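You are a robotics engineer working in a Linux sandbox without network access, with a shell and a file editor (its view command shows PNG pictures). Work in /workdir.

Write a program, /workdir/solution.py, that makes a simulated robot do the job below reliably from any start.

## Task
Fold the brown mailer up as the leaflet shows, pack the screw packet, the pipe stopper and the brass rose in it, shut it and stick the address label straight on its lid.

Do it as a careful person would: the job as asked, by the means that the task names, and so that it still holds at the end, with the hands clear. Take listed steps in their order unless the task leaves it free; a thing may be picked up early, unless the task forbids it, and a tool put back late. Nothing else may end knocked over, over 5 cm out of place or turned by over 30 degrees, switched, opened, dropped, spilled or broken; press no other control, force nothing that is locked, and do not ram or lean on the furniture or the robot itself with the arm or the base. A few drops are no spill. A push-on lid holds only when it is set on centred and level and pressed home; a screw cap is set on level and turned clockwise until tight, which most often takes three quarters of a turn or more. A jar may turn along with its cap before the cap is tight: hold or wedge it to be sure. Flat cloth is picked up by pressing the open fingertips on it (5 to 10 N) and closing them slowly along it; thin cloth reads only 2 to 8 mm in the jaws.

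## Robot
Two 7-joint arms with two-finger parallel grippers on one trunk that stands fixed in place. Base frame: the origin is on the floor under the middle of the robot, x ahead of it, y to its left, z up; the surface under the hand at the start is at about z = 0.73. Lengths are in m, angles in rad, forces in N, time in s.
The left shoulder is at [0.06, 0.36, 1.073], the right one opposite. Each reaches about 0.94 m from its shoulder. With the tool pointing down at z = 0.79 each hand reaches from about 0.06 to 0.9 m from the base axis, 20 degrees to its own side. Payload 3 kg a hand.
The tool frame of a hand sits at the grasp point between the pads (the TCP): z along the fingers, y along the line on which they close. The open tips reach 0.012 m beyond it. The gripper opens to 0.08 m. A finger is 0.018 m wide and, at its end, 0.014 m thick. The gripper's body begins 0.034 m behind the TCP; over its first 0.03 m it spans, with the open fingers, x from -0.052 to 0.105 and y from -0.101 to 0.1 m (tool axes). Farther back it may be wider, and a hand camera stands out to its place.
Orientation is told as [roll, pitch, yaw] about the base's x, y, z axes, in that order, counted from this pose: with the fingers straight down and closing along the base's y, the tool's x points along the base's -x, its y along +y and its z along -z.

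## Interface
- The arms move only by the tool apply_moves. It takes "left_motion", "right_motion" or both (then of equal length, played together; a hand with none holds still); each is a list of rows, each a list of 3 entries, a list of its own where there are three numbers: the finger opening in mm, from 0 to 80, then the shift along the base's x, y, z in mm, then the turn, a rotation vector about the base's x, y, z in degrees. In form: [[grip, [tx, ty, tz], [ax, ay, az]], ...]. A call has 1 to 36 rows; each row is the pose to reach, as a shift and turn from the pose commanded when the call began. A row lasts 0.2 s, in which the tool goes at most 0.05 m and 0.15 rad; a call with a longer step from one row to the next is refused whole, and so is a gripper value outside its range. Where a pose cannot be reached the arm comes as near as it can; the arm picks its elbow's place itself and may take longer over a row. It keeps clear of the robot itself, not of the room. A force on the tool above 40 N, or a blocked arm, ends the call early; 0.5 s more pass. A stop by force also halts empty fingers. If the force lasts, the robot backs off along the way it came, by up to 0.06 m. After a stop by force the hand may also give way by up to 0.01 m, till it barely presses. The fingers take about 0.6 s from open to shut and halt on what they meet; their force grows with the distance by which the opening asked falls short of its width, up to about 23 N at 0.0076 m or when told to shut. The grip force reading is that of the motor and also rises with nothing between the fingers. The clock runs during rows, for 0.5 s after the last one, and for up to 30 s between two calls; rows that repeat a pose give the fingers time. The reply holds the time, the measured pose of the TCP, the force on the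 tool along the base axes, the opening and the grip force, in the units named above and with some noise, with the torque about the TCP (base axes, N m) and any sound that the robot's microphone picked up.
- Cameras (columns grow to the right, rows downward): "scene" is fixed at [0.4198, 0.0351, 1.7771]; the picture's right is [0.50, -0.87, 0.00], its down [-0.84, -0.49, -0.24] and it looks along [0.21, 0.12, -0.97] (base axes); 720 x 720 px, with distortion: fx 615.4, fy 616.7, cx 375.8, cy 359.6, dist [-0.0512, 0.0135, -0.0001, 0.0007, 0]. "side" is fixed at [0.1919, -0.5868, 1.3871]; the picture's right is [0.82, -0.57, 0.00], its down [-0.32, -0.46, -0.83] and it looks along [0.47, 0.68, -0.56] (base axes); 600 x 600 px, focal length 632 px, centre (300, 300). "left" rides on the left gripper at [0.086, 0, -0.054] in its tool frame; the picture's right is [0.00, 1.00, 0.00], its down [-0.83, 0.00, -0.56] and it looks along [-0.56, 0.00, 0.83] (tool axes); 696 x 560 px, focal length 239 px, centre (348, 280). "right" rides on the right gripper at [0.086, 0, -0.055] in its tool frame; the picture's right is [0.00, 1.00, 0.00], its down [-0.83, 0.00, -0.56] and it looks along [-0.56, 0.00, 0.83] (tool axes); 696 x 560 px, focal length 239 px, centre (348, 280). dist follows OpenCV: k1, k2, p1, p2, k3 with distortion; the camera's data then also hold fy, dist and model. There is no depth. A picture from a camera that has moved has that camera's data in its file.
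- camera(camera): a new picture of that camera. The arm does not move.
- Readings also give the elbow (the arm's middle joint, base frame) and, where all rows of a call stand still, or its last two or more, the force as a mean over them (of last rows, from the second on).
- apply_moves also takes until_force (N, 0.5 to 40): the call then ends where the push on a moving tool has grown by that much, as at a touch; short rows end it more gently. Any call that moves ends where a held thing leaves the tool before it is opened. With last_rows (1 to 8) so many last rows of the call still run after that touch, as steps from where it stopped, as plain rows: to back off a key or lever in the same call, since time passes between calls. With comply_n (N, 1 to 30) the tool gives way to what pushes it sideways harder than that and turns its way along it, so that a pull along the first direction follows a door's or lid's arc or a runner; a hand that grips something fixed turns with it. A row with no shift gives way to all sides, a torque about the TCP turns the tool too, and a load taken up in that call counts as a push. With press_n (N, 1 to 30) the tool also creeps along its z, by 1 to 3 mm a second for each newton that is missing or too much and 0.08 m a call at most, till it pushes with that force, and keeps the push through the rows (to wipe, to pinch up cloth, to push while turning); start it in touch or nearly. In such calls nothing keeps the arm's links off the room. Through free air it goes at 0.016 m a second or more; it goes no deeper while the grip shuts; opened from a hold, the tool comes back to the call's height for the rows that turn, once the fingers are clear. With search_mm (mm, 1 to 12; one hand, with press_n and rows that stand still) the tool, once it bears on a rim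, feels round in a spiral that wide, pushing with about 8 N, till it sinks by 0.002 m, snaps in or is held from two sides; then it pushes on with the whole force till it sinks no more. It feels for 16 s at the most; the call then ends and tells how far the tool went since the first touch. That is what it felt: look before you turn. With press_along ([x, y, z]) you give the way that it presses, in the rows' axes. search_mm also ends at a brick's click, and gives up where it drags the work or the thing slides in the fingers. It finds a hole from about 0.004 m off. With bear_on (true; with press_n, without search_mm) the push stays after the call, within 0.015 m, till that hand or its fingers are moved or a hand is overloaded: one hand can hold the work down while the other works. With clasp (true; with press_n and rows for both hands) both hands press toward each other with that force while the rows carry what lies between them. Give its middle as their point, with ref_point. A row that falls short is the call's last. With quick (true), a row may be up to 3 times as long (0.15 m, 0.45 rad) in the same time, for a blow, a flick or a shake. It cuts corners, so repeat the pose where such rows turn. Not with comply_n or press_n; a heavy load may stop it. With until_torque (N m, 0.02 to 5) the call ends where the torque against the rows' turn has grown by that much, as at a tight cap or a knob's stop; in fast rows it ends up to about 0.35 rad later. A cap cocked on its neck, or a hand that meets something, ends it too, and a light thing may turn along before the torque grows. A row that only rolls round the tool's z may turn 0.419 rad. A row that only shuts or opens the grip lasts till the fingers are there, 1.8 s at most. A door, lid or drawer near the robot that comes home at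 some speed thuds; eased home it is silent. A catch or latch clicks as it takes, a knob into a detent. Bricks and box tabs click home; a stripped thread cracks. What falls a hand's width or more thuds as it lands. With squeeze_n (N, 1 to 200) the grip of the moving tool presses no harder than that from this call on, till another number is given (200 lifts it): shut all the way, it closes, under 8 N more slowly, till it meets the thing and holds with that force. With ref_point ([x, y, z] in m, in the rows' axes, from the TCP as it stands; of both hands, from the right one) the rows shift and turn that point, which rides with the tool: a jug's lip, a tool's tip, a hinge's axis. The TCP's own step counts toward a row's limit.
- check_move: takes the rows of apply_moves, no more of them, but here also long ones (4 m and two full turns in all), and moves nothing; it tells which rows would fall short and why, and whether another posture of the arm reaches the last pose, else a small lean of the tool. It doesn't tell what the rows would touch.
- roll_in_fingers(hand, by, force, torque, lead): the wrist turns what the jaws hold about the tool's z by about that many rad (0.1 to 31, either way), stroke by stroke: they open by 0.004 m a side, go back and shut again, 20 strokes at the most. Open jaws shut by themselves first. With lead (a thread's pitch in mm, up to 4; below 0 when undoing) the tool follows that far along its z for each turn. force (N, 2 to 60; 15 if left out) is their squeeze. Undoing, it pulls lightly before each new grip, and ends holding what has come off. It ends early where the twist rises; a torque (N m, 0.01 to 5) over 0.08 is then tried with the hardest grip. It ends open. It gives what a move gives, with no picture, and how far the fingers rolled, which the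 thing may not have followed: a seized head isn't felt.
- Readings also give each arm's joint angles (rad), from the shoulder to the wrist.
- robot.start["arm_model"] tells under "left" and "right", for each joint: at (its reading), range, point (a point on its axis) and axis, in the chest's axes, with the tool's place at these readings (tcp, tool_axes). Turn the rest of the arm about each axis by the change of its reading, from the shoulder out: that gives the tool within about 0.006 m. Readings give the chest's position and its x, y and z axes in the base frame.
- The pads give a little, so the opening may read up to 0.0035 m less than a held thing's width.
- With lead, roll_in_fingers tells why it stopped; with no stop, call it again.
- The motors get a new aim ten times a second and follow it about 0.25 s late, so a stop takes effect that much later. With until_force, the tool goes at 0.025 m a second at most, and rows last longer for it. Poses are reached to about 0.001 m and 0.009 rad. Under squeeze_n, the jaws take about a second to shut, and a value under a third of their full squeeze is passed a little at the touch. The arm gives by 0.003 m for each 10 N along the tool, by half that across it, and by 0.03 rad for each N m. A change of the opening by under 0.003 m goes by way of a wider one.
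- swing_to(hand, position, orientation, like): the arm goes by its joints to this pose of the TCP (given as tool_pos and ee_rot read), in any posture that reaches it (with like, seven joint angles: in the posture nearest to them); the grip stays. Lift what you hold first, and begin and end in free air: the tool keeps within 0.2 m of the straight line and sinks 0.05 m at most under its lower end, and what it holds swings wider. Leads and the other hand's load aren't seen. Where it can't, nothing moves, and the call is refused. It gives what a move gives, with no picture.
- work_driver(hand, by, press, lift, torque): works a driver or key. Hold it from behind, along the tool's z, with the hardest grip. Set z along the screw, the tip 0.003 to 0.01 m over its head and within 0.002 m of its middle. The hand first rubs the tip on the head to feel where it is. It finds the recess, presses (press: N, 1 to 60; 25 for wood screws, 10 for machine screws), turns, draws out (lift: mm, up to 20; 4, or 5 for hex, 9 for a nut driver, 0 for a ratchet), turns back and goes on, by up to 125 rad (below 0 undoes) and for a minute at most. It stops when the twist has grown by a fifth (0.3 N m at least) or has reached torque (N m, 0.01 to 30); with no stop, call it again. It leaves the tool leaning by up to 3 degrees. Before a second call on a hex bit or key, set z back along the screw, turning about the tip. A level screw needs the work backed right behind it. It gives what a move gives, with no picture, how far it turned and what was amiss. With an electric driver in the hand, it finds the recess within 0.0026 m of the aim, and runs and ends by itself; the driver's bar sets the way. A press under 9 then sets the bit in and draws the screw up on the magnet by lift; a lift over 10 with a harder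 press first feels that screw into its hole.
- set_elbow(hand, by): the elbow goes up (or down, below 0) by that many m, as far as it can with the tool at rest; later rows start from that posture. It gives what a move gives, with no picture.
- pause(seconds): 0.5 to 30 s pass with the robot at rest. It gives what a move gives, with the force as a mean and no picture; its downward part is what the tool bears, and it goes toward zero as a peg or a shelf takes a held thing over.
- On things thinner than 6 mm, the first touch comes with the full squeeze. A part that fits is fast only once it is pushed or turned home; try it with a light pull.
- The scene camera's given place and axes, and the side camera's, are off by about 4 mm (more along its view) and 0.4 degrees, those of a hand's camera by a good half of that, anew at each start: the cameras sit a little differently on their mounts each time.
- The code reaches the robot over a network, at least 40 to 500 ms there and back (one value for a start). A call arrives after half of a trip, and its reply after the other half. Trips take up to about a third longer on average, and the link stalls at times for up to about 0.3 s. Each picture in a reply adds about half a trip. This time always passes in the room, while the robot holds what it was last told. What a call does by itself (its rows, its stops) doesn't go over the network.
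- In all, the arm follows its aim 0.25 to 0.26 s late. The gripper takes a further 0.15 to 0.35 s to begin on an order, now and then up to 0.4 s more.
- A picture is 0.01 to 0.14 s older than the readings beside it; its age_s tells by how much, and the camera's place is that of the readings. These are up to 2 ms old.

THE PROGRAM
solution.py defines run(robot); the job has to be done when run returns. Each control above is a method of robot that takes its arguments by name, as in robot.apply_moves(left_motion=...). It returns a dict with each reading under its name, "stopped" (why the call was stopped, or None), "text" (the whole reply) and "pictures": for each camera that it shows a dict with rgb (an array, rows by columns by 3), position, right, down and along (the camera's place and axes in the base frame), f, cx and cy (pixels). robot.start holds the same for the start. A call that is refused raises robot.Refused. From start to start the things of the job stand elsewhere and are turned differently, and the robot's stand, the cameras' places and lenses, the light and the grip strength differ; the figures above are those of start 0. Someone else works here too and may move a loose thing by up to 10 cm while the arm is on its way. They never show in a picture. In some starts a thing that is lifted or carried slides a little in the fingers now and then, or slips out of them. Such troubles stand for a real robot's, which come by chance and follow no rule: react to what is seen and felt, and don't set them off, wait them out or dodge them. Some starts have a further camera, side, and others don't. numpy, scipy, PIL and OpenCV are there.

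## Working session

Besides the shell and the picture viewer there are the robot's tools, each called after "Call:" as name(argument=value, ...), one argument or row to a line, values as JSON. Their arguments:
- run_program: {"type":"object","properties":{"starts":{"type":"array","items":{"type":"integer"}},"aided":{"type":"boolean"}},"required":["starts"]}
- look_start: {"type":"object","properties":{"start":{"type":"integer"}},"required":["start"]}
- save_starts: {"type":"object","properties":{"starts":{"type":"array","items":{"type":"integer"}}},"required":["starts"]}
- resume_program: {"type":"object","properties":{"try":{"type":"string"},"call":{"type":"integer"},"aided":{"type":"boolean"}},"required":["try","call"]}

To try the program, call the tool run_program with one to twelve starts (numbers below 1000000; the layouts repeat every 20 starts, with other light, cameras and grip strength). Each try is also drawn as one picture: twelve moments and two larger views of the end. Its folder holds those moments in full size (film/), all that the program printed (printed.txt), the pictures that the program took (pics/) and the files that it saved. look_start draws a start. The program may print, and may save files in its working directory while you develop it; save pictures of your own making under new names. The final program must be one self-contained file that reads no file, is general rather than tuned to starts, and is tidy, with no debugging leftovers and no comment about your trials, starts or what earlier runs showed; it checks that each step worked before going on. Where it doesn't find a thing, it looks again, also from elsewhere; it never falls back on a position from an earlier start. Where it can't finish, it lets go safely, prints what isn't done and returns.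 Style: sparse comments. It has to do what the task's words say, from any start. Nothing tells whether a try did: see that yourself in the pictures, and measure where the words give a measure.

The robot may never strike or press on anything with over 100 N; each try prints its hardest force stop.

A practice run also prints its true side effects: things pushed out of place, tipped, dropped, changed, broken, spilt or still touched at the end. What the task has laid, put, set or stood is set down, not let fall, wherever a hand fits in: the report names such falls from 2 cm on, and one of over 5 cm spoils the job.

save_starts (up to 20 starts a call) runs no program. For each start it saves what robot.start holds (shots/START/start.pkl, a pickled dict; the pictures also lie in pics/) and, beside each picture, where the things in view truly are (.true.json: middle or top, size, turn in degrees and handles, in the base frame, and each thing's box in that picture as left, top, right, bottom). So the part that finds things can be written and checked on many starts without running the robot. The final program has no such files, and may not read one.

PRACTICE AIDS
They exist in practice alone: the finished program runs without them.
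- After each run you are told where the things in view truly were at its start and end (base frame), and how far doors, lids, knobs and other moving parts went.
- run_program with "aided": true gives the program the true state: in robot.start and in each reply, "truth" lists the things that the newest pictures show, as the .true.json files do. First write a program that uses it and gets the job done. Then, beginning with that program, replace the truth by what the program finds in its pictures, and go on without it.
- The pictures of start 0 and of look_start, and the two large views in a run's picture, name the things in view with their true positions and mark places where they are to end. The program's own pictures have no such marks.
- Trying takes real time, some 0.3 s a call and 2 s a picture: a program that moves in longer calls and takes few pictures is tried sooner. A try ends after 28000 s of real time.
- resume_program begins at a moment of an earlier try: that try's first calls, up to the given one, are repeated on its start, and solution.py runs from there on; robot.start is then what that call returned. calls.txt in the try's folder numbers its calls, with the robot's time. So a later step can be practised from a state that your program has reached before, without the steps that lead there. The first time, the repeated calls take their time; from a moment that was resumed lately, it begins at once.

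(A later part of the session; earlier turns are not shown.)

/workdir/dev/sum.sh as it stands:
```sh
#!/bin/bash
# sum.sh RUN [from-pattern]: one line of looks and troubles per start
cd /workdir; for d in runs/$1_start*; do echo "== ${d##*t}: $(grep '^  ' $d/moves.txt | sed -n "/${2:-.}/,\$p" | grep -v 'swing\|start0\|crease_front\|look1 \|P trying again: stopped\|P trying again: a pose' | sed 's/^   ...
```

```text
truly, at the end (base frame, m): brown mailer middle [0.442, -0.023, 0.743], turned -84.0 degrees; screw packet middle [0.692, 0.189, 0.75], turned -159.0 degrees; brown mailer inside top [0.446, -0.023, 0.745], turned -84.0 degrees; pipe stopper middle [0.531, 0.294, 0.75], turned 165.0 degrees; brass rose middle [0.606, 0.294, 0.75], turned -167.0 degrees; address label middle [0.496, -0.386, 0.817], turned -90.0 degrees; brown mailer left inner wall middle [0.428, 0.118, 0.814], turned to 37.0 degrees (shut 90.0, open 0.0); brown mailer right lid wing middle [0.51, -0.115, 0.852], turned to 1.3 degrees (shut 90.0, open 0.0); brown mailer left lid wing middle [0.491, 0.081, 0.852], turned to 0.1 degrees (shut 90.0, open 0.0); brown mailer left wall top middle [0.428, 0.113, 0.783], turned to 8.7 degrees (shut 90.0, open 0.0); brown mailer right inner wall middle [0.46, -0.205, 0.743], turned to 0.1 degrees (shut 90.0, open 0.0); brown mailer right wall top middle [0.457, -0.173, 0.743], turned to -0.1 degrees (shut 90.0, open 0.0); brown mailer left outer wall middle [0.431, 0.088, 0.762], turned to 38.7 degrees (shut 90.0, open 0.0); brown mailer right back ear middle [0.482, -0.106, 0.773], turned to 85.7 degrees (shut 90.0, open 0.0); brown mailer left back ear middle [0.465, 0.067, 0.773], turned to 85.3 degrees (shut 90.0, open 0.0); brown mailer right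 outer wall middle [0.454, -0.14, 0.744], turned to 0.0 degrees (shut 90.0, open 0.0)
truly, parts that move: brown mailer right inner wall turns from 90 (shut) to 0 (open) degrees: -0 at the start, -0 to 1.2 on the way, 0.1 at the end; brown mailer right lid wing turns from 90 (shut) to 0 (open) degrees: 0 at the start, 0 to 2.3 on the way, 1.3 at the end; brown mailer right back ear turns from 90 (shut) to 0 (open) degrees: 0 at the start, -24.8 to 151.2 on the way, 85.7 at the end; brown mailer right wall top turns from 90 (shut) to 0 (open) degrees: -0 at the start, -1.1 to 0.1 on the way, -0.1 at the end; brown mailer left inner wall turns from 90 (shut) to 0 (open) degrees: -0 at the start, -1.9 to 118.6 on the way, 37 at the end; brown mailer right outer wall turns from 90 (shut) to 0 (open) degrees: 0 at the start, -0.2 to 3.8 on the way, 0 at the end; brown mailer left wall top turns from 90 (shut) to 0 (open) degrees: -0 at the start, -0.9 to 29.3 on the way, 8.7 at the end; brown mailer left back ear turns from 90 (shut) to 0 (open) degrees: 0 at the start, -24.8 to 150.2 on the way, 85.3 at the end
stopped (it did not work); not done: roll in the left side; roll in the right side; push the mailer back; pack

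start 25: the program ran to its end; ended at 633 s after 280 calls; force stops 2, the hardest at 42 N; side effects: none; picture: runs/080_start25/film.png
truly, at the start (base frame, m): brown mailer middle [0.491, -0.04, 0.743], turned -90.0 degrees; screw packet middle [0.659, 0.129, 0.75], turned 81.0 degrees; brown mailer inside top [0.495, -0.04, 0.745], turned -90.0 degrees; pipe stopper middle [0.45, 0.264, 0.75], turned 6.0 degrees; brass rose middle [0.59, 0.155, 0.75], turned -108.0 degrees; address label middle [0.546, -0.34, 0.817], turned -90.0 degrees; label feeder middle [0.607, -0.34, 0.779], turned -90.0 degrees; brown mailer right back ear middle [0.57, -0.147, 0.743], turned to 0.0 degrees (shut 90.0, open 0.0); brown mailer right lid wing middle [0.651, -0.138, 0.743], turned to 0.0 degrees (shut 90.0, open 0.0); brown mailer right wall top middle [0.491, -0.191, 0.743], turned to -0.0 degrees (shut 90.0, open 0.0); brown mailer right inner wall middle [0.491, -0.223, 0.743], turned to -0.0 degrees (shut 90.0, open 0.0); brown mailer right outer wall middle [0.491, -0.158, 0.743], turned to 0.0 degrees (shut 90.0, open 0.0); brown mailer back wall middle [0.572, -0.04, 0.743], turned to -0.0 degrees (shut 90.0, open 0.0); brown mailer lid middle [0.651, -0.04, 0.743], turned to -0.0 degrees (shut 90.0, open 0.0); teal job board middle [0.566, -0.04, 0.736], turned -90.0 degrees; brown mailer right front ear middle [0.411, -0.147, 0.743], turned to -0.0 degrees (shut 90.0, open 0.0)
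truly, at the end (base frame, m): brown mailer middle [0.538, -0.061, 0.743], turned -99.0 degrees; screw packet middle [0.659, 0.129, 0.75], turned 81.0 degrees; brown mailer inside top [0.541, -0.062, 0.745], turned -99.0 degrees; pipe stopper middle [0.45, 0.264, 0.75], turned 6.0 degrees; brass rose middle [0.59, 0.155, 0.75], turned -108.0 degrees; address label middle [0.554, -0.341, 0.818], turned -97.0 degrees; brown mailer right lid wing middle [0.579, -0.168, 0.852], turned to 0.8 degrees (shut 90.0, open 0.0); brown mailer left lid wing middle [0.61, 0.027, 0.852], turned to 0.1 degrees (shut 90.0, open 0.0); brown mailer right wall top middle [0.515, -0.206, 0.758], turned to 75.6 degrees (shut 90.0, open 0.0); brown mailer left wall top middle [0.551, 0.023, 0.803], turned to 88.7 degrees (shut 90.0, open 0.0); brown mailer right inner wall middle [0.519, -0.179, 0.755], turned to 106.9 degrees (shut 90.0, open 0.0); label feeder middle [0.608, -0.34, 0.779], turned -90.0 degrees; brown mailer right back ear middle [0.554, -0.152, 0.773], turned to 85.5 degrees (shut 90.0, open 0.0); brown mailer left outer wall middle [0.551, 0.026, 0.773], turned to 89.5 degrees (shut 90.0, open 0.0); brown mailer right outer wall middle [0.519, -0.178, 0.749], turned to 10.5 degrees (shut 90.0, open 0.0); brown mailer left back ear middle [0.581, 0.018, 0.773], turned to 89.4 degrees (shut 90.0, open 0.0)
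truly, parts that move: brown mailer right back ear turns from 90 (shut) to 0 (open) degrees: 0 at the start, -24.1 to 148.6 on the way, 85.5 at the end; brown mailer right lid wing turns from 90 (shut) to 0 (open) degrees: 0 at the start, 0 to 11.3 on the way, 0.8 at the end; brown mailer right wall top turns from 90 (shut) to 0 (open) degrees: -0 at the start, -0.9 to 107.1 on the way, 75.6 at the end; brown mailer right inner wall turns from 90 (shut) to 0 (open) degrees: -0 at the start, -0.1 to 122.8 on the way, 106.9 at the end; brown mailer right outer wall turns from 90 (shut) to 0 (open) degrees: 0 at the start, -1.5 to 84 on the way, 10.5 at the end; brown mailer back wall turns from 90 (shut) to 0 (open) degrees: -0 at the start, -0.1 to 146.6 on the way, 86.8 at the end; brown mailer lid turns from 90 (shut) to 0 (open) degrees: -0 at the start, -1.1 to 5.8 on the way, -1.1 at the end; brown mailer right front ear turns from 90 (shut) to 0 (open) degrees: -0 at the start, -25.4 to 156.8 on the way, 89 at the end
stopped (it did not work); not done: roll in the right side; push the mailer back; pack the brass rose; pack t

start 34: the program ran to its end; ended at 493 s after 227 calls; force stops 4, the hardest at 53 N; side effects: none; picture: runs/080_start34/film.png
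truly, at the start (base frame, m): brown mailer middle [0.588, -0.04, 0.743], turned -90.0 degrees; screw packet middle [0.734, 0.262, 0.75], turned -176.0 degrees; brown mailer inside top [0.592, -0.04, 0.745], turned -90.0 degrees; pipe stopper middle [0.83, 0.108, 0.75], turned 26.0 degrees; brass rose middle [0.836, 0.253, 0.75], turned 100.0 degrees; address label middle [0.643, -0.34, 0.817], turned -90.0 degrees; brown mailer right inner wall middle [0.588, -0.223, 0.743], turned to -0.0 degrees (shut 90.0, open 0.0); label feeder middle [0.704, -0.34, 0.779], turned -90.0 degrees; brown mailer right wall top middle [0.588, -0.191, 0.743], turned to -0.0 degrees (shut 90.0, open 0.0); brown mailer right outer wall middle [0.588, -0.158, 0.743], turned to 0.0 degrees (shut 90.0, open 0.0); brown mailer right front ear middle [0.508, -0.147, 0.743], turned to -0.0 degrees (shut 90.0, open 0.0); brown mailer left inner wall middle [0.588, 0.143, 0.743], turned to -0.0 degrees (shut 90.0, open 0.0); brown mailer right back ear middle [0.668, -0.147, 0.743], turned to 0.0 degrees (shut 90.0, open 0.0); brown mailer left wall top middle [0.588, 0.111, 0.743], turned to -0.0 degrees (shut 90.0, open 0.0); brown mailer left outer wall middle [0.588, 0.078, 0.743], turned to 0.0 degrees (shut 90.0, open 0.0); brown mailer left front ear middle [0.508, 0.068, 0.743], turned to -0.0 degrees (shut 90.0, open 0.0)
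truly, at the end (base frame, m): brown mailer middle [0.604, -0.14, 0.743], turned -92.0 degrees; screw packet middle [0.734, 0.262, 0.75], turned -176.0 degrees; brown mailer inside top [0.608, -0.14, 0.745], turned -92.0 degrees; pipe stopper middle [0.83, 0.108, 0.75], turned 26.0 degrees; brass rose middle [0.836, 0.253, 0.75], turned 100.0 degrees; address label middle [0.644, -0.34, 0.817], turned -90.0 degrees; brown mailer left lid wing middle [0.654, -0.043, 0.85], turned to 1.4 degrees (shut 90.0, open 0.0); brown mailer left wall top middle [0.607, -0.055, 0.803], turned to 82.0 degrees (shut 90.0, open 0.0); brown mailer left outer wall middle [0.607, -0.051, 0.773], turned to 89.5 degrees (shut 90.0, open 0.0); brown mailer left back ear middle [0.64, -0.056, 0.774], turned to 89.8 degrees (shut 90.0, open 0.0); brown mailer left inner wall middle [0.607, -0.058, 0.775], turned to 97.3 degrees (shut 90.0, open 0.0); brown mailer right lid wing middle [0.648, -0.24, 0.85], turned to 0.9 degrees (shut 90.0, open 0.0); brown mailer left front ear middle [0.577, -0.054, 0.773], turned to 89.4 degrees (shut 90.0, open 0.0); teal job board middle [0.663, -0.04, 0.736], turned -90.0 degrees; brown mailer tuck flap middle [0.623, -0.14, 0.919], turned to 23.7 degrees (shut 90.0, open 0.0); brown mailer lid middle [0.651, -0.141, 0.85], turned to 22.1 degrees (shut 90.0, open 0.0)
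truly, parts that move: brown mailer right inner wall turns from 90 (shut) to 0 (open) degrees: -0 at the start, -0 to 1.1 on the way, 0.5 at the end; brown mailer right wall top turns from 90 (shut) to 0 (open) degrees: -0 at the start, -0.9 to 0.5 on the way, -0.3 at the end; brown mailer right outer wall turns from 90 (shut) to 0 (open) degrees: 0 at the start, -2.1 to 3.5 on the way, 0.1 at the end; brown mailer right front ear turns from 90 (shut) to 0 (open) degrees: -0 at the start, -22.9 to 155.6 on the way, 88.1 at the end; brown mailer left inner wall turns from 90 (shut) to 0 (open) degrees: -0 at the start, -7.3 to 109.5 on the way, 97.3 at the end; brown mailer right back ear turns from 90 (shut) to 0 (open) degrees: 0 at the start, -22.3 to 144.4 on the way, 81.6 at the end; brown mailer left wall top turns from 90 (shut) to 0 (open) degrees: -0 at the start, -0.8 to 114.1 on the way, 82 at the end; brown mailer left outer wall turns from 90 (shut) to 0 (open) degrees: 0 at the start, -0.5 to 90.3 on the way, 89.5 at the end
stopped (it did not work); not done: roll in the right side; push the mailer back; pack the brass rose; pack t

start 35: the program ran to its end; ended at 671 s after 289 calls; force stops 2, the hardest at 42 N; side effects: none; picture: runs/080_start35/film.png
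truly, at the start (base frame, m): brown mailer middle [0.388, 0.01, 0.743], turned -90.0 degrees; screw packet middle [0.659, 0.309, 0.75], turned -112.0 degrees; brown mailer inside top [0.392, 0.01, 0.745], turned -90.0 degrees; pipe stopper middle [0.628, 0.192, 0.75], turned -22.0 degrees; brass rose middle [0.463, 0.374, 0.75], turned -45.0 degrees; address label middle [0.443, -0.29, 0.817], turned -90.0 degrees; brown mailer left inner wall middle [0.388, 0.193, 0.743], turned to -0.0 degrees (shut 90.0, open 0.0); brown mailer left wall top middle [0.388, 0.161, 0.743], turned to -0.0 degrees (shut 90.0, open 0.0); brown mailer right outer wall middle [0.388, -0.108, 0.743], turned to 0.0 degrees (shut 90.0, open 0.0); brown mailer right back ear middle [0.468, -0.097, 0.743], turned to 0.0 degrees (shut 90.0, open 0.0); brown mailer back wall middle [0.469, 0.01, 0.743], turned to -0.0 degrees (shut 90.0, open 0.0); brown mailer right wall top middle [0.388, -0.141, 0.743], turned to -0.0 degrees (shut 90.0, open 0.0); teal job board middle [0.463, 0.01, 0.736], turned -90.0 degrees; brown mailer right front ear middle [0.308, -0.097, 0.743], turned to -0.0 degrees (shut 90.0, open 0.0); brown mailer front wall middle [0.307, 0.01, 0.743], turned to 0.0 degrees (shut 90.0, open 0.0); brown mailer left outer wall middle [0.388, 0.128, 0.743], turned to 0.0 degrees (shut 90.0, open 0.0)
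truly, at the end (base frame, m): brown mailer middle [0.424, -0.009, 0.743], turned -94.0 degrees; screw packet middle [0.659, 0.309, 0.75], turned -112.0 degrees; brown mailer inside top [0.428, -0.01, 0.745], turned -94.0 degrees; pipe stopper middle [0.628, 0.192, 0.75], turned -22.0 degrees; brass rose middle [0.463, 0.374, 0.75], turned -45.0 degrees; address label middle [0.447, -0.285, 0.817], turned -96.0 degrees; brown mailer right lid wing middle [0.476, -0.112, 0.852], turned to 1.2 degrees (shut 90.0, open 0.0); brown mailer left lid wing middle [0.49, 0.085, 0.852], turned to 0.1 degrees (shut 90.0, open 0.0); brown mailer right wall top middle [0.413, -0.156, 0.757], turned to 76.2 degrees (shut 90.0, open 0.0); brown mailer left wall top middle [0.43, 0.076, 0.803], turned to 89.3 degrees (shut 90.0, open 0.0); label feeder middle [0.506, -0.288, 0.779], turned -92.0 degrees; brown mailer right inner wall middle [0.415, -0.128, 0.755], turned to 105.4 degrees (shut 90.0, open 0.0); brown mailer right back ear middle [0.449, -0.098, 0.773], turned to 85.6 degrees (shut 90.0, open 0.0); brown mailer left outer wall middle [0.43, 0.079, 0.773], turned to 89.5 degrees (shut 90.0, open 0.0); brown mailer left back ear middle [0.461, 0.073, 0.773], turned to 89.4 degrees (shut 90.0, open 0.0); brown mailer right outer wall middle [0.416, -0.127, 0.749], turned to 9.7 degrees (shut 90.0, open 0.0)
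truly, parts that move: brown mailer left inner wall turns from 90 (shut) to 0 (open) degrees: -0 at the start, -5.9 to 102.7 on the way, 90 at the end; brown mailer left wall top turns from 90 (shut) to 0 (open) degrees: -0 at the start, -0.9 to 110.9 on the way, 89.3 at the end; brown mailer right outer wall turns from 90 (shut) to 0 (open) degrees: 0 at the start, -0.3 to 84.6 on the way, 9.7 at the end; brown mailer right back ear turns from 90 (shut) to 0 (open) degrees: 0 at the start, -21.4 to 148.7 on the way, 85.6 at the end; brown mailer back wall turns from 90 (shut) to 0 (open) degrees: -0 at the start, -0.1 to 145.8 on the way, 85.6 at the end; brown mailer right wall top turns from 90 (shut) to 0 (open) degrees: -0 at the start, -1 to 99.3 on the way, 76.2 at the end; brown mailer right front ear turns from 90 (shut) to 0 (open) degrees: -0 at the start, -23.7 to 151.8 on the way, 88.1 at the end; brown mailer front wall turns from 90 (shut) to 0 (open) degrees: 0 at the start, 0 to 146.9 on the way, 87.2 at the end
stopped (it did not work); not done: roll in the right side; push the mailer back; pack the brass rose; pack t

start 36: the program ran to its end; ended at 788 s after 353 calls; force stops 1, the hardest at 40 N; side effects: none; picture: runs/080_start36/film.png
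truly, at the start (base frame, m): brown mailer middle [0.538, -0.14, 0.743], turned -90.0 degrees; screw packet middle [0.502, 0.103, 0.75], turned -89.0 degrees; brown mailer inside top [0.542, -0.14, 0.745], turned -90.0 degrees; pipe stopper middle [0.673, 0.056, 0.75], turned -159.0 degrees; brass rose middle [0.782, 0.025, 0.75], turned -54.0 degrees; address label middle [0.593, -0.44, 0.817], turned -90.0 degrees; brown mailer right wall top middle [0.538, -0.291, 0.743], turned to -0.0 degrees (shut 90.0, open 0.0); brown mailer right inner wall middle [0.538, -0.323, 0.743], turned to -0.0 degrees (shut 90.0, open 0.0); brown mailer right outer wall middle [0.538, -0.258, 0.743], turned to 0.0 degrees (shut 90.0, open 0.0); brown mailer right front ear middle [0.459, -0.247, 0.743], turned to -0.0 degrees (shut 90.0, open 0.0); brown mailer right back ear middle [0.618, -0.247, 0.743], turned to 0.0 degrees (shut 90.0, open 0.0); label feeder middle [0.654, -0.44, 0.779], turned -90.0 degrees; brown mailer left inner wall middle [0.538, 0.043, 0.743], turned to -0.0 degrees (shut 90.0, open 0.0); brown mailer left wall top middle [0.538, 0.011, 0.743], turned to -0.0 degrees (shut 90.0, open 0.0); brown mailer front wall middle [0.457, -0.14, 0.743], turned to 0.0 degrees (shut 90.0, open 0.0); brown mailer left outer wall middle [0.538, -0.022, 0.743], turned to 0.0 degrees (shut 90.0, open 0.0)
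truly, at the end (base frame, m): brown mailer middle [0.556, -0.141, 0.743], turned -85.0 degrees; screw packet middle [0.585, -0.139, 0.753], turned 96.0 degrees; brown mailer inside top [0.56, -0.14, 0.745], turned -85.0 degrees; pipe stopper middle [0.543, -0.114, 0.753], turned -68.0 degrees; brass rose middle [0.546, -0.172, 0.753], turned -32.0 degrees; address label middle [0.594, -0.44, 0.817], turned -90.0 degrees; brown mailer left lid wing middle [0.551, -0.063, 0.828], turned to 88.4 degrees (shut 90.0, open 0.0); brown mailer right lid wing middle [0.565, -0.217, 0.828], turned to 90.6 degrees (shut 90.0, open 0.0); brown mailer left wall top middle [0.548, -0.056, 0.803], turned to 85.6 degrees (shut 90.0, open 0.0); brown mailer right wall top middle [0.563, -0.225, 0.803], turned to 87.7 degrees (shut 90.0, open 0.0); brown mailer left outer wall middle [0.548, -0.052, 0.773], turned to 89.5 degrees (shut 90.0, open 0.0); label feeder middle [0.655, -0.44, 0.779], turned -90.0 degrees; brown mailer right outer wall middle [0.563, -0.229, 0.773], turned to 89.5 degrees (shut 90.0, open 0.0); brown mailer left back ear middle [0.577, -0.053, 0.771], turned to 89.5 degrees (shut 90.0, open 0.0); brown mailer left inner wall middle [0.549, -0.059, 0.774], turned to 93.7 degrees (shut 90.0, open 0.0); brown mailer right back ear middle [0.591, -0.223, 0.771], turned to 89.5 degrees (shut 90.0, open 0.0)
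truly, parts that move: brown mailer right wall top turns from 90 (shut) to 0 (open) degrees: -0 at the start, -1 to 109.9 on the way, 87.7 at the end; brown mailer right inner wall turns from 90 (shut) to 0 (open) degrees: -0 at the start, -0.1 to 124.4 on the way, 91.6 at the end; brown mailer right outer wall turns from 90 (shut) to 0 (open) degrees: 0 at the start, -2.2 to 90.2 on the way, 89.5 at the end; brown mailer right front ear turns from 90 (shut) to 0 (open) degrees: -0 at the start, -25.4 to 156.7 on the way, 89.4 at the end; brown mailer right back ear turns from 90 (shut) to 0 (open) degrees: 0 at the start, -24.9 to 150.6 on the way, 89.5 at the end; brown mailer left inner wall turns from 90 (shut) to 0 (open) degrees: -0 at the start, -3.5 to 128.5 on the way, 93.7 at the end; brown mailer left wall top turns from 90 (shut) to 0 (open) degrees: -0 at the start, -0.7 to 89.8 on the way, 85.6 at the end; brown mailer front wall turns from 90 (shut) to 0 (open) degrees: 0 at the start, 0 to 147.3 on the way, 83.4 at the end
stopped (it did not work); not done: shut the lid; stick on the label

start 37: the program ran to its end; ended at 590 s after 229 calls; force stops 1, the hardest at 40 N; side effects: none; picture: runs/080_start37/film.png
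truly, at the start (base frame, m): brown mailer middle [0.488, -0.14, 0.743], turned -90.0 degrees; screw packet middle [0.428, 0.178, 0.75], turned -120.0 degrees; brown mailer inside top [0.492, -0.14, 0.745], turned -90.0 degrees; pipe stopper middle [0.688, 0.087, 0.75], turned 113.0 degrees; brass rose middle [0.419, 0.105, 0.75], turned 163.0 degrees; address label middle [0.543, -0.44, 0.817], turned -90.0 degrees; label feeder middle [0.604, -0.44, 0.779], turned -90.0 degrees; brown mailer right back ear middle [0.568, -0.247, 0.743], turned to 0.0 degrees (shut 90.0, open 0.0); brown mailer right lid wing middle [0.649, -0.238, 0.743], turned to 0.0 degrees (shut 90.0, open 0.0); brown mailer right inner wall middle [0.488, -0.323, 0.743], turned to -0.0 degrees (shut 90.0, open 0.0); brown mailer right wall top middle [0.488, -0.291, 0.743], turned to -0.0 degrees (shut 90.0, open 0.0); brown mailer right outer wall middle [0.488, -0.258, 0.743], turned to 0.0 degrees (shut 90.0, open 0.0); brown mailer lid middle [0.649, -0.14, 0.743], turned to -0.0 degrees (shut 90.0, open 0.0); brown mailer back wall middle [0.569, -0.14, 0.743], turned to -0.0 degrees (shut 90.0, open 0.0); teal job board middle [0.563, -0.14, 0.736], turned -90.0 degrees; brown mailer tuck flap middle [0.724, -0.14, 0.743], turned to -0.0 degrees (shut 90.0, open 0.0)
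truly, at the end (base frame, m): brown mailer middle [0.507, -0.137, 0.743], turned -91.0 degrees; screw packet middle [0.428, 0.178, 0.75], turned -120.0 degrees; brown mailer inside top [0.511, -0.138, 0.745], turned -91.0 degrees; pipe stopper middle [0.688, 0.087, 0.75], turned 113.0 degrees; brass rose middle [0.419, 0.105, 0.75], turned 163.0 degrees; address label middle [0.544, -0.44, 0.817], turned -90.0 degrees; brown mailer right inner wall middle [0.504, -0.275, 0.81], turned to 46.7 degrees (shut 90.0, open 0.0); brown mailer right lid wing middle [0.563, -0.237, 0.852], turned to 1.2 degrees (shut 90.0, open 0.0); brown mailer left lid wing middle [0.568, -0.04, 0.852], turned to 0.1 degrees (shut 90.0, open 0.0); brown mailer right wall top middle [0.504, -0.277, 0.779], turned to 18.4 degrees (shut 90.0, open 0.0); brown mailer left wall top middle [0.509, -0.052, 0.803], turned to 78.8 degrees (shut 90.0, open 0.0); brown mailer right outer wall middle [0.505, -0.25, 0.76], turned to 33.7 degrees (shut 90.0, open 0.0); brown mailer right back ear middle [0.536, -0.225, 0.773], turned to 85.7 degrees (shut 90.0, open 0.0); brown mailer left outer wall middle [0.51, -0.049, 0.773], turned to 89.6 degrees (shut 90.0, open 0.0); brown mailer left back ear middle [0.54, -0.053, 0.773], turned to 89.4 degrees (shut 90.0, open 0.0); brown mailer left inner wall middle [0.509, -0.056, 0.775], turned to 100.4 degrees (shut 90.0, open 0.0)
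truly, parts that move: brown mailer right back ear turns from 90 (shut) to 0 (open) degrees: 0 at the start, -27.8 to 149.6 on the way, 85.7 at the end; brown mailer right lid wing turns from 90 (shut) to 0 (open) degrees: 0 at the start, 0 to 10 on the way, 1.2 at the end; brown mailer right inner wall turns from 90 (shut) to 0 (open) degrees: -0 at the start, -0 to 113 on the way, 46.7 at the end; brown mailer right wall top turns from 90 (shut) to 0 (open) degrees: -0 at the start, -0.9 to 105.9 on the way, 18.4 at the end; brown mailer right outer wall turns from 90 (shut) to 0 (open) degrees: 0 at the start, -1.1 to 84.6 on the way, 33.7 at the end; brown mailer lid turns from 90 (shut) to 0 (open) degrees: -0 at the start, -0.3 to 5.6 on the way, -0.3 at the end; brown mailer back wall turns from 90 (shut) to 0 (open) degrees: -0 at the start, -0.1 to 147.8 on the way, 86.7 at the end; brown mailer tuck flap turns from 90 (shut) to 0 (open) degrees: -0 at the start, -0 to 110.6 on the way, 29 at the end
stopped (it did not work); not done: roll in the right side; push the mailer back; pack the brass rose; pack t

start 39: the program ran to its end; ended at 537 s after 236 calls; force stops 1, the hardest at 40 N; side effects: none; picture: runs/080_start39/film.png
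truly, at the start (base frame, m): brown mailer middle [0.588, -0.09, 0.743], turned -90.0 degrees; screw packet middle [0.713, 0.118, 0.75], turned 52.0 degrees; brown mailer inside top [0.592, -0.09, 0.745], turned -90.0 degrees; pipe stopper middle [0.543, 0.16, 0.75], turned 122.0 degrees; brass rose middle [0.652, 0.289, 0.75], turned 151.0 degrees; address label middle [0.643, -0.39, 0.817], turned -90.0 degrees; brown mailer right wall top middle [0.588, -0.241, 0.743], turned to -0.0 degrees (shut 90.0, open 0.0); brown mailer right outer wall middle [0.588, -0.208, 0.743], turned to 0.0 degrees (shut 90.0, open 0.0); brown mailer right inner wall middle [0.588, -0.273, 0.743], turned to -0.0 degrees (shut 90.0, open 0.0); brown mailer right front ear middle [0.509, -0.197, 0.743], turned to -0.0 degrees (shut 90.0, open 0.0); brown mailer right back ear middle [0.668, -0.197, 0.743], turned to 0.0 degrees (shut 90.0, open 0.0); brown mailer front wall middle [0.507, -0.09, 0.743], turned to 0.0 degrees (shut 90.0, open 0.0); label feeder middle [0.704, -0.39, 0.779], turned -90.0 degrees; brown mailer left inner wall middle [0.588, 0.093, 0.743], turned to -0.0 degrees (shut 90.0, open 0.0); brown mailer back wall middle [0.669, -0.09, 0.743], turned to -0.0 degrees (shut 90.0, open 0.0); teal job board middle [0.663, -0.09, 0.736], turned -90.0 degrees
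truly, at the end (base frame, m): brown mailer middle [0.557, -0.085, 0.743], turned -94.0 degrees; screw packet middle [0.713, 0.118, 0.75], turned 52.0 degrees; brown mailer inside top [0.561, -0.085, 0.745], turned -94.0 degrees; pipe stopper middle [0.543, 0.16, 0.75], turned 122.0 degrees; brass rose middle [0.652, 0.289, 0.75], turned 151.0 degrees; address label middle [0.644, -0.39, 0.817], turned -90.0 degrees; brown mailer right lid wing middle [0.613, -0.188, 0.852], turned to 1.2 degrees (shut 90.0, open 0.0); brown mailer left lid wing middle [0.627, 0.009, 0.852], turned to 0.1 degrees (shut 90.0, open 0.0); brown mailer left wall top middle [0.563, 0.0, 0.803], turned to 89.2 degrees (shut 90.0, open 0.0); brown mailer right wall top middle [0.547, -0.229, 0.755], turned to 117.1 degrees (shut 90.0, open 0.0); brown mailer right inner wall middle [0.549, -0.199, 0.753], turned to 64.0 degrees (shut 90.0, open 0.0); brown mailer left outer wall middle [0.564, 0.003, 0.773], turned to 89.5 degrees (shut 90.0, open 0.0); brown mailer right back ear middle [0.583, -0.172, 0.774], turned to 90.4 degrees (shut 90.0, open 0.0); brown mailer left back ear middle [0.595, -0.002, 0.774], turned to 89.4 degrees (shut 90.0, open 0.0); brown mailer right outer wall middle [0.549, -0.202, 0.748], turned to 8.0 degrees (shut 90.0, open 0.0); brown mailer left inner wall middle [0.563, -0.004, 0.774], turned to 90.1 degrees (shut 90.0, open 0.0)
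truly, parts that move: brown mailer right wall top turns from 90 (shut) to 0 (open) degrees: -0 at the start, -0.8 to 118.2 on the way, 117.1 at the end; brown mailer right outer wall turns from 90 (shut) to 0 (open) degrees: 0 at the start, -0.5 to 82.6 on the way, 8 at the end; brown mailer right inner wall turns from 90 (shut) to 0 (open) degrees: -0 at the start, -0.1 to 111 on the way, 64 at the end; brown mailer right front ear turns from 90 (shut) to 0 (open) degrees: -0 at the start, -20.7 to 159.1 on the way, 91.6 at the end; brown mailer right back ear turns from 90 (shut) to 0 (open) degrees: 0 at the start, -21.3 to 148.1 on the way, 90.4 at the end; brown mailer front wall turns from 90 (shut) to 0 (open) degrees: 0 at the start, 0 to 145.7 on the way, 86.6 at the end; brown mailer left inner wall turns from 90 (shut) to 0 (open) degrees: -0 at the start, -9.9 to 109.3 on the way, 90.1 at the end; brown mailer back wall turns from 90 (shut) to 0 (open) degrees: -0 at the start, -0.1 to 145.8 on the way, 84 at the end
stopped (it did not work); not done: roll in the right side; push the mailer back; pack the brass rose; pack t
```

```bash
cd /workdir; dev/sum.sh 080 'fold_ears right' 17
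```

```text
== 0: Er rfe=90 rbe=83 bw~89 fw~87 y-2|Sl lwt=63 liw=9 l~5 d[3,1] y-3|Sl low=38 lwt=45 liw=3 y-3|Sl c1 low=90 lwt=90 liw=89 l~0 d[3,-1] y-3|Sr c1 rwt=58 riw=13 d[3,1] y-2|Sr c1 rwt=32 y-3|  P trying again: the r outer wall stayed down|Sr c1 row=42 d[3,3] y-5|  ! pry:254 row 3 (r hand) 40 N  [[-23, -222, 1]]|Sr c1 row=15 riw=64 d[4,2] y-7|Sr c1 rwt=17 riw=27 y-7|  P trying again: the r outer wall stayed down|Sr c1 row=39 y-8|  P stopped (it did not work); not done: roll in the r side; push the mailer back; pack the brass ro|
== 1: Er rbe=84 bw~86 l~0 rfe?85 d[-2,8]|  ! lock_side:483 a pose was out of reach [[-11, 200, 130], [72, -129, 90]]|Sl fw~84 d[-6,26]|Sl lwt=47 liw=25 rfe=89|Sl low=38 liw=3|  ! roll_in:465 row 6 (l hand): the arm was blocked (arm near the robot's body); the commanded pose |Sl|  ! pry:258 row 4 (l hand) 40 N  [[-22, 209, 0]]|Sl low=20 lwt=23 liw=66 bw~86 fw~84 l~-2|  P stopped (it did not work); not done: roll in the l side; roll in the r side; push the mailer bac|
== 11: Er rbe=86 bw~87 fw~87 rfe?85 y7|Sl lwt=14 liw=60 y7|Sl liw=29 y7|  P trying again: the l outer wall stayed down|Sl low=42 y7|Sl low=20 liw=70 y7|  ! lift_outer:451 row 8 (r hand) 40 N  [[-9, 151, 30]]|Sl low=13 y7|Sl liw=37 y7|  P trying again: the l outer wall stayed down|Sl low=39 y6|  P stopped (it did not work); not done: roll in the l side; roll in the r side; push the mailer bac|
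== 25: Er rfe=89 rbe=84 bw~86 fw~88 y-3|Sl lwt=65 liw=6 y-3|Sl low=40 lwt=44 liw=1 y-3|Sl c1 low=90 lwt=89 liw=90 l~4 d[6,-1] y-3|  ! seat:247 row 3 (r hand) 40 N  [[-22, -229, 1]]|Sr c1 d[9,8] y-7|Sr c1 rwt=60 riw=10 d[3,1] y-6|Sr c1 rwt=33 l~3 y-6|  P trying again: the r outer wall stayed down|Sr c1 row=42 l~-5 d[4,6] y-10|Sr c1 riw=72 l~2 y-9|Sr c1 row=10 rwt=76 riw=107 y-9|  P stopped (it did not work); not done: roll in the r side; push the mailer back; pack the brass ro|
== 3: Er rbe=87 bw~91 fw~87 l~-3 rfe?85 d[1,5]|Sl lwt=65 liw=7 rfe=89 bw~87 l~3|Sl low=40 lwt=45 liw=2|Sl c1 lbe=89 low=90 lwt=90 liw=89 d[3,-1]|Sr c1 fw=87 rwt=14 riw=58 d[2,3]|Sr c1 riw=27|  P trying again: the r outer wall stayed down|Sr c1 row=44 d[4,3] y-2|Sr c1 row=20 rwt=10 riw=70 d[3,1]|Sr c1 riw=36 l~1|  P trying again: the r outer wall stayed down|Sr c1 row=39 l~-6 d[3,4] y-4|Sr c1 row=21 riw=64 y-3|Sr c1 riw=33 l~0 d[-1,-3] y-3|  P trying again: the r outer wall stayed down|Sr c1 row=42 d[3,4] y-5|  P stopped (it did not work); not done: roll in the r side; push the mailer back; pack the brass ro|
== 34: Er rfe=88 rbe=82 bw~84 fw~85 y-5|Sl lwt=65 liw=6 y-5|Sl low=40 lwt=44 liw=2 y-5|Sl c1 low=90 lwt=90 liw=90 bw~92 d[7,-1] y-5|  ! lock_side:479 row 5 (l hand) 46 N  [[-50, 57, 75]]|Sr c1 l=18 tf=24 lwt=84 bw~82 d[8,-27] y-3|  ! lock_side:479 row 5 (l hand) 45 N  [[-49, 56, 75]]|Sr c1 l~24 d[15,-24]|  ! lock_side:479 row 5 (l hand) 53 N  [[-52, 60, 76]]|Sr c1 d[5,-19] y-2|  P stopped (it did not work); not done: roll in the r side; push the mailer back; pack the brass ro|
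== 35: Er rfe=86 rbe=85 bw~83 fw~87 y-4|Sl lwt=63 liw=8 y-4|Sl low=39 lwt=46 liw=3 l~-2 y-4|  ! lock_side:500 row 3 (r hand) 40 N  [[-12, 84, 25]]|Sl lbe=89 low=90 lwt=79 liw=100 l~2 y-4|Sl c1 lwt=90 liw=90 bw~89 d[7,-2] y-4|Sr c1 rwt=56 riw=15 y-3|Sr c1 rwt=30 y-3|  P trying again: the r outer wall stayed down|Sr c1 row=42 d[5,4] y-6|Sr c1 rwt=27 riw=70 y-5|Sr c1 rwt=76 riw=105 bw~84 y-5|Sr c1 row=10 l~-3 y-4|  P stopped (it did not work); not done: roll in the r side; push the mailer back; pack the brass ro|
== 36: Er rfe=88 rbe=85 bw~90 fw~86|Sl lwt=15 liw=59 l~1 d[-3,1] y2|Sl low=43 liw=27 l~6|Sl c1 lbe=89 low=90 lwt=88 liw=91 d[6,0]|Sr c1 rwt=62 riw=10 y3|Sr c1 rwt=34 l~2 y2|  P trying again: the r outer wall stayed down|Sr c1 row=42 y2|Sr c1 row=20 rwt=30 riw=68 l~-3 y3|Sr c1 rwt=17 riw=50 l~2 d[-1,-3] y3|  P trying again: the r outer wall stayed down|Sr c1 row=34 d[0,4] y3|Sr c2 rbe=89 row=90 rwt=89 riw=90 y4|pack brass rose c2 y4|pack brass rose c2|pack pipe stopper c2 y4|pack pipe stopper c2|
== 37: Er rfe=90 rbe=86 bw~88 fw~88|Sl lwt=15 liw=58|Sl low=43 liw=28|Sl c1 lbe=89 low=90 lwt=79 liw=100 fw~86 l~-1 d[6,0]|Sr c1 rwt=60 riw=11|Sr c1 rwt=34|  P trying again: the r outer wall stayed down|Sr c1 row=43 y-2|  ! seat:247 row 1 (r hand) 40 N  [[-22, -226, 1]]|Sr c1 row=16 riw=64 d[3,0] y-2|Sr c1 rwt=18 riw=47 d[3,-2]|  P trying again: the r outer wall stayed down|Sr c1 row=34 d[0,4]|  P stopped (it did not work); not done: roll in the r side; push the mailer back; pack the brass ro|
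== 39: Er rfe=90 rbe=84 bw~82 fw~86|Sl lwt=60 liw=11 d[3,-1]|Sl low=39 lwt=46 liw=2|Sl c1 lbe=89 low=90 lwt=90 liw=90 bw~88 fw~90 d[5,0]|Sr c1 rwt=62 riw=10 l~-4 d[3,1]|Sr c1 rwt=36 l~2|  P trying again: the r outer wall stayed down|Sr c1 row=42 d[4,4] y-3|  ! pry:254 row 3 (r hand) 40 N  [[-23, -220, 1]]|Sr c1 rwt=31 riw=64 d[7,4] y-5|Sr c1 rbe=90 row=8 rwt=117 bw~83 d[3,1] y-4|  P stopped (it did not work); not done: roll in the r side; push the mailer back; pack the brass ro|
== 4: Er rfe=89 rbe=86 bw~85 fw~83|Sl lwt=60 liw=12|Sl low=40 lwt=46 liw=2 l~-4|Sl c1 lbe=89 low=90 lwt=88 liw=91 bw~89 fw~89 l~2 d[6,1]|  ! seat:247 row 3 (r hand) 40 N  [[-21, -226, 0]]|Sr c1 l~-2 d[9,7] y-3|Sr c1 rwt=61 riw=10 d[3,-1] y-2|Sr c1 rwt=35 y-2|  P trying again: the r outer wall stayed down|Sr c1 row=42 d[5,4] y-5|  ! pry:258 row 3 (r hand) 40 N  [[-22, -216, 0]]|Sr c1 row=17 rwt=31 riw=63 l~-5 d[6,6] y-7|  P stopped (it did not work); not done: roll in the r side; push the mailer back; pack the brass ro|
== 6: Er rfe=88 rbe=84 bw~84 fw~86 y-3|Sl lwt=14 liw=58 y-3|Sl low=43 liw=26 y-3|Sl c1 lbe=89 low=90 lwt=81 liw=98 d[5,1] y-3|Sr c1 rwt=56 riw=14 d[3,1] y-2|Sr c1 rwt=30 l~2 y-2|  P trying again: the r outer wall stayed down|Sr c1 row=42 l~-3 y-2|Sr c1 row=20 riw=70 l~3|Sr c1 rwt=15 riw=53 y-2|  P trying again: the r outer wall stayed down|Sr c1 row=34 d[0,3]|Sr c2 rbe=89 row=90 rwt=83 riw=96|pack brass rose c2|pack brass rose c2|pack pipe stopper c2|pack pipe stopper c2|
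```

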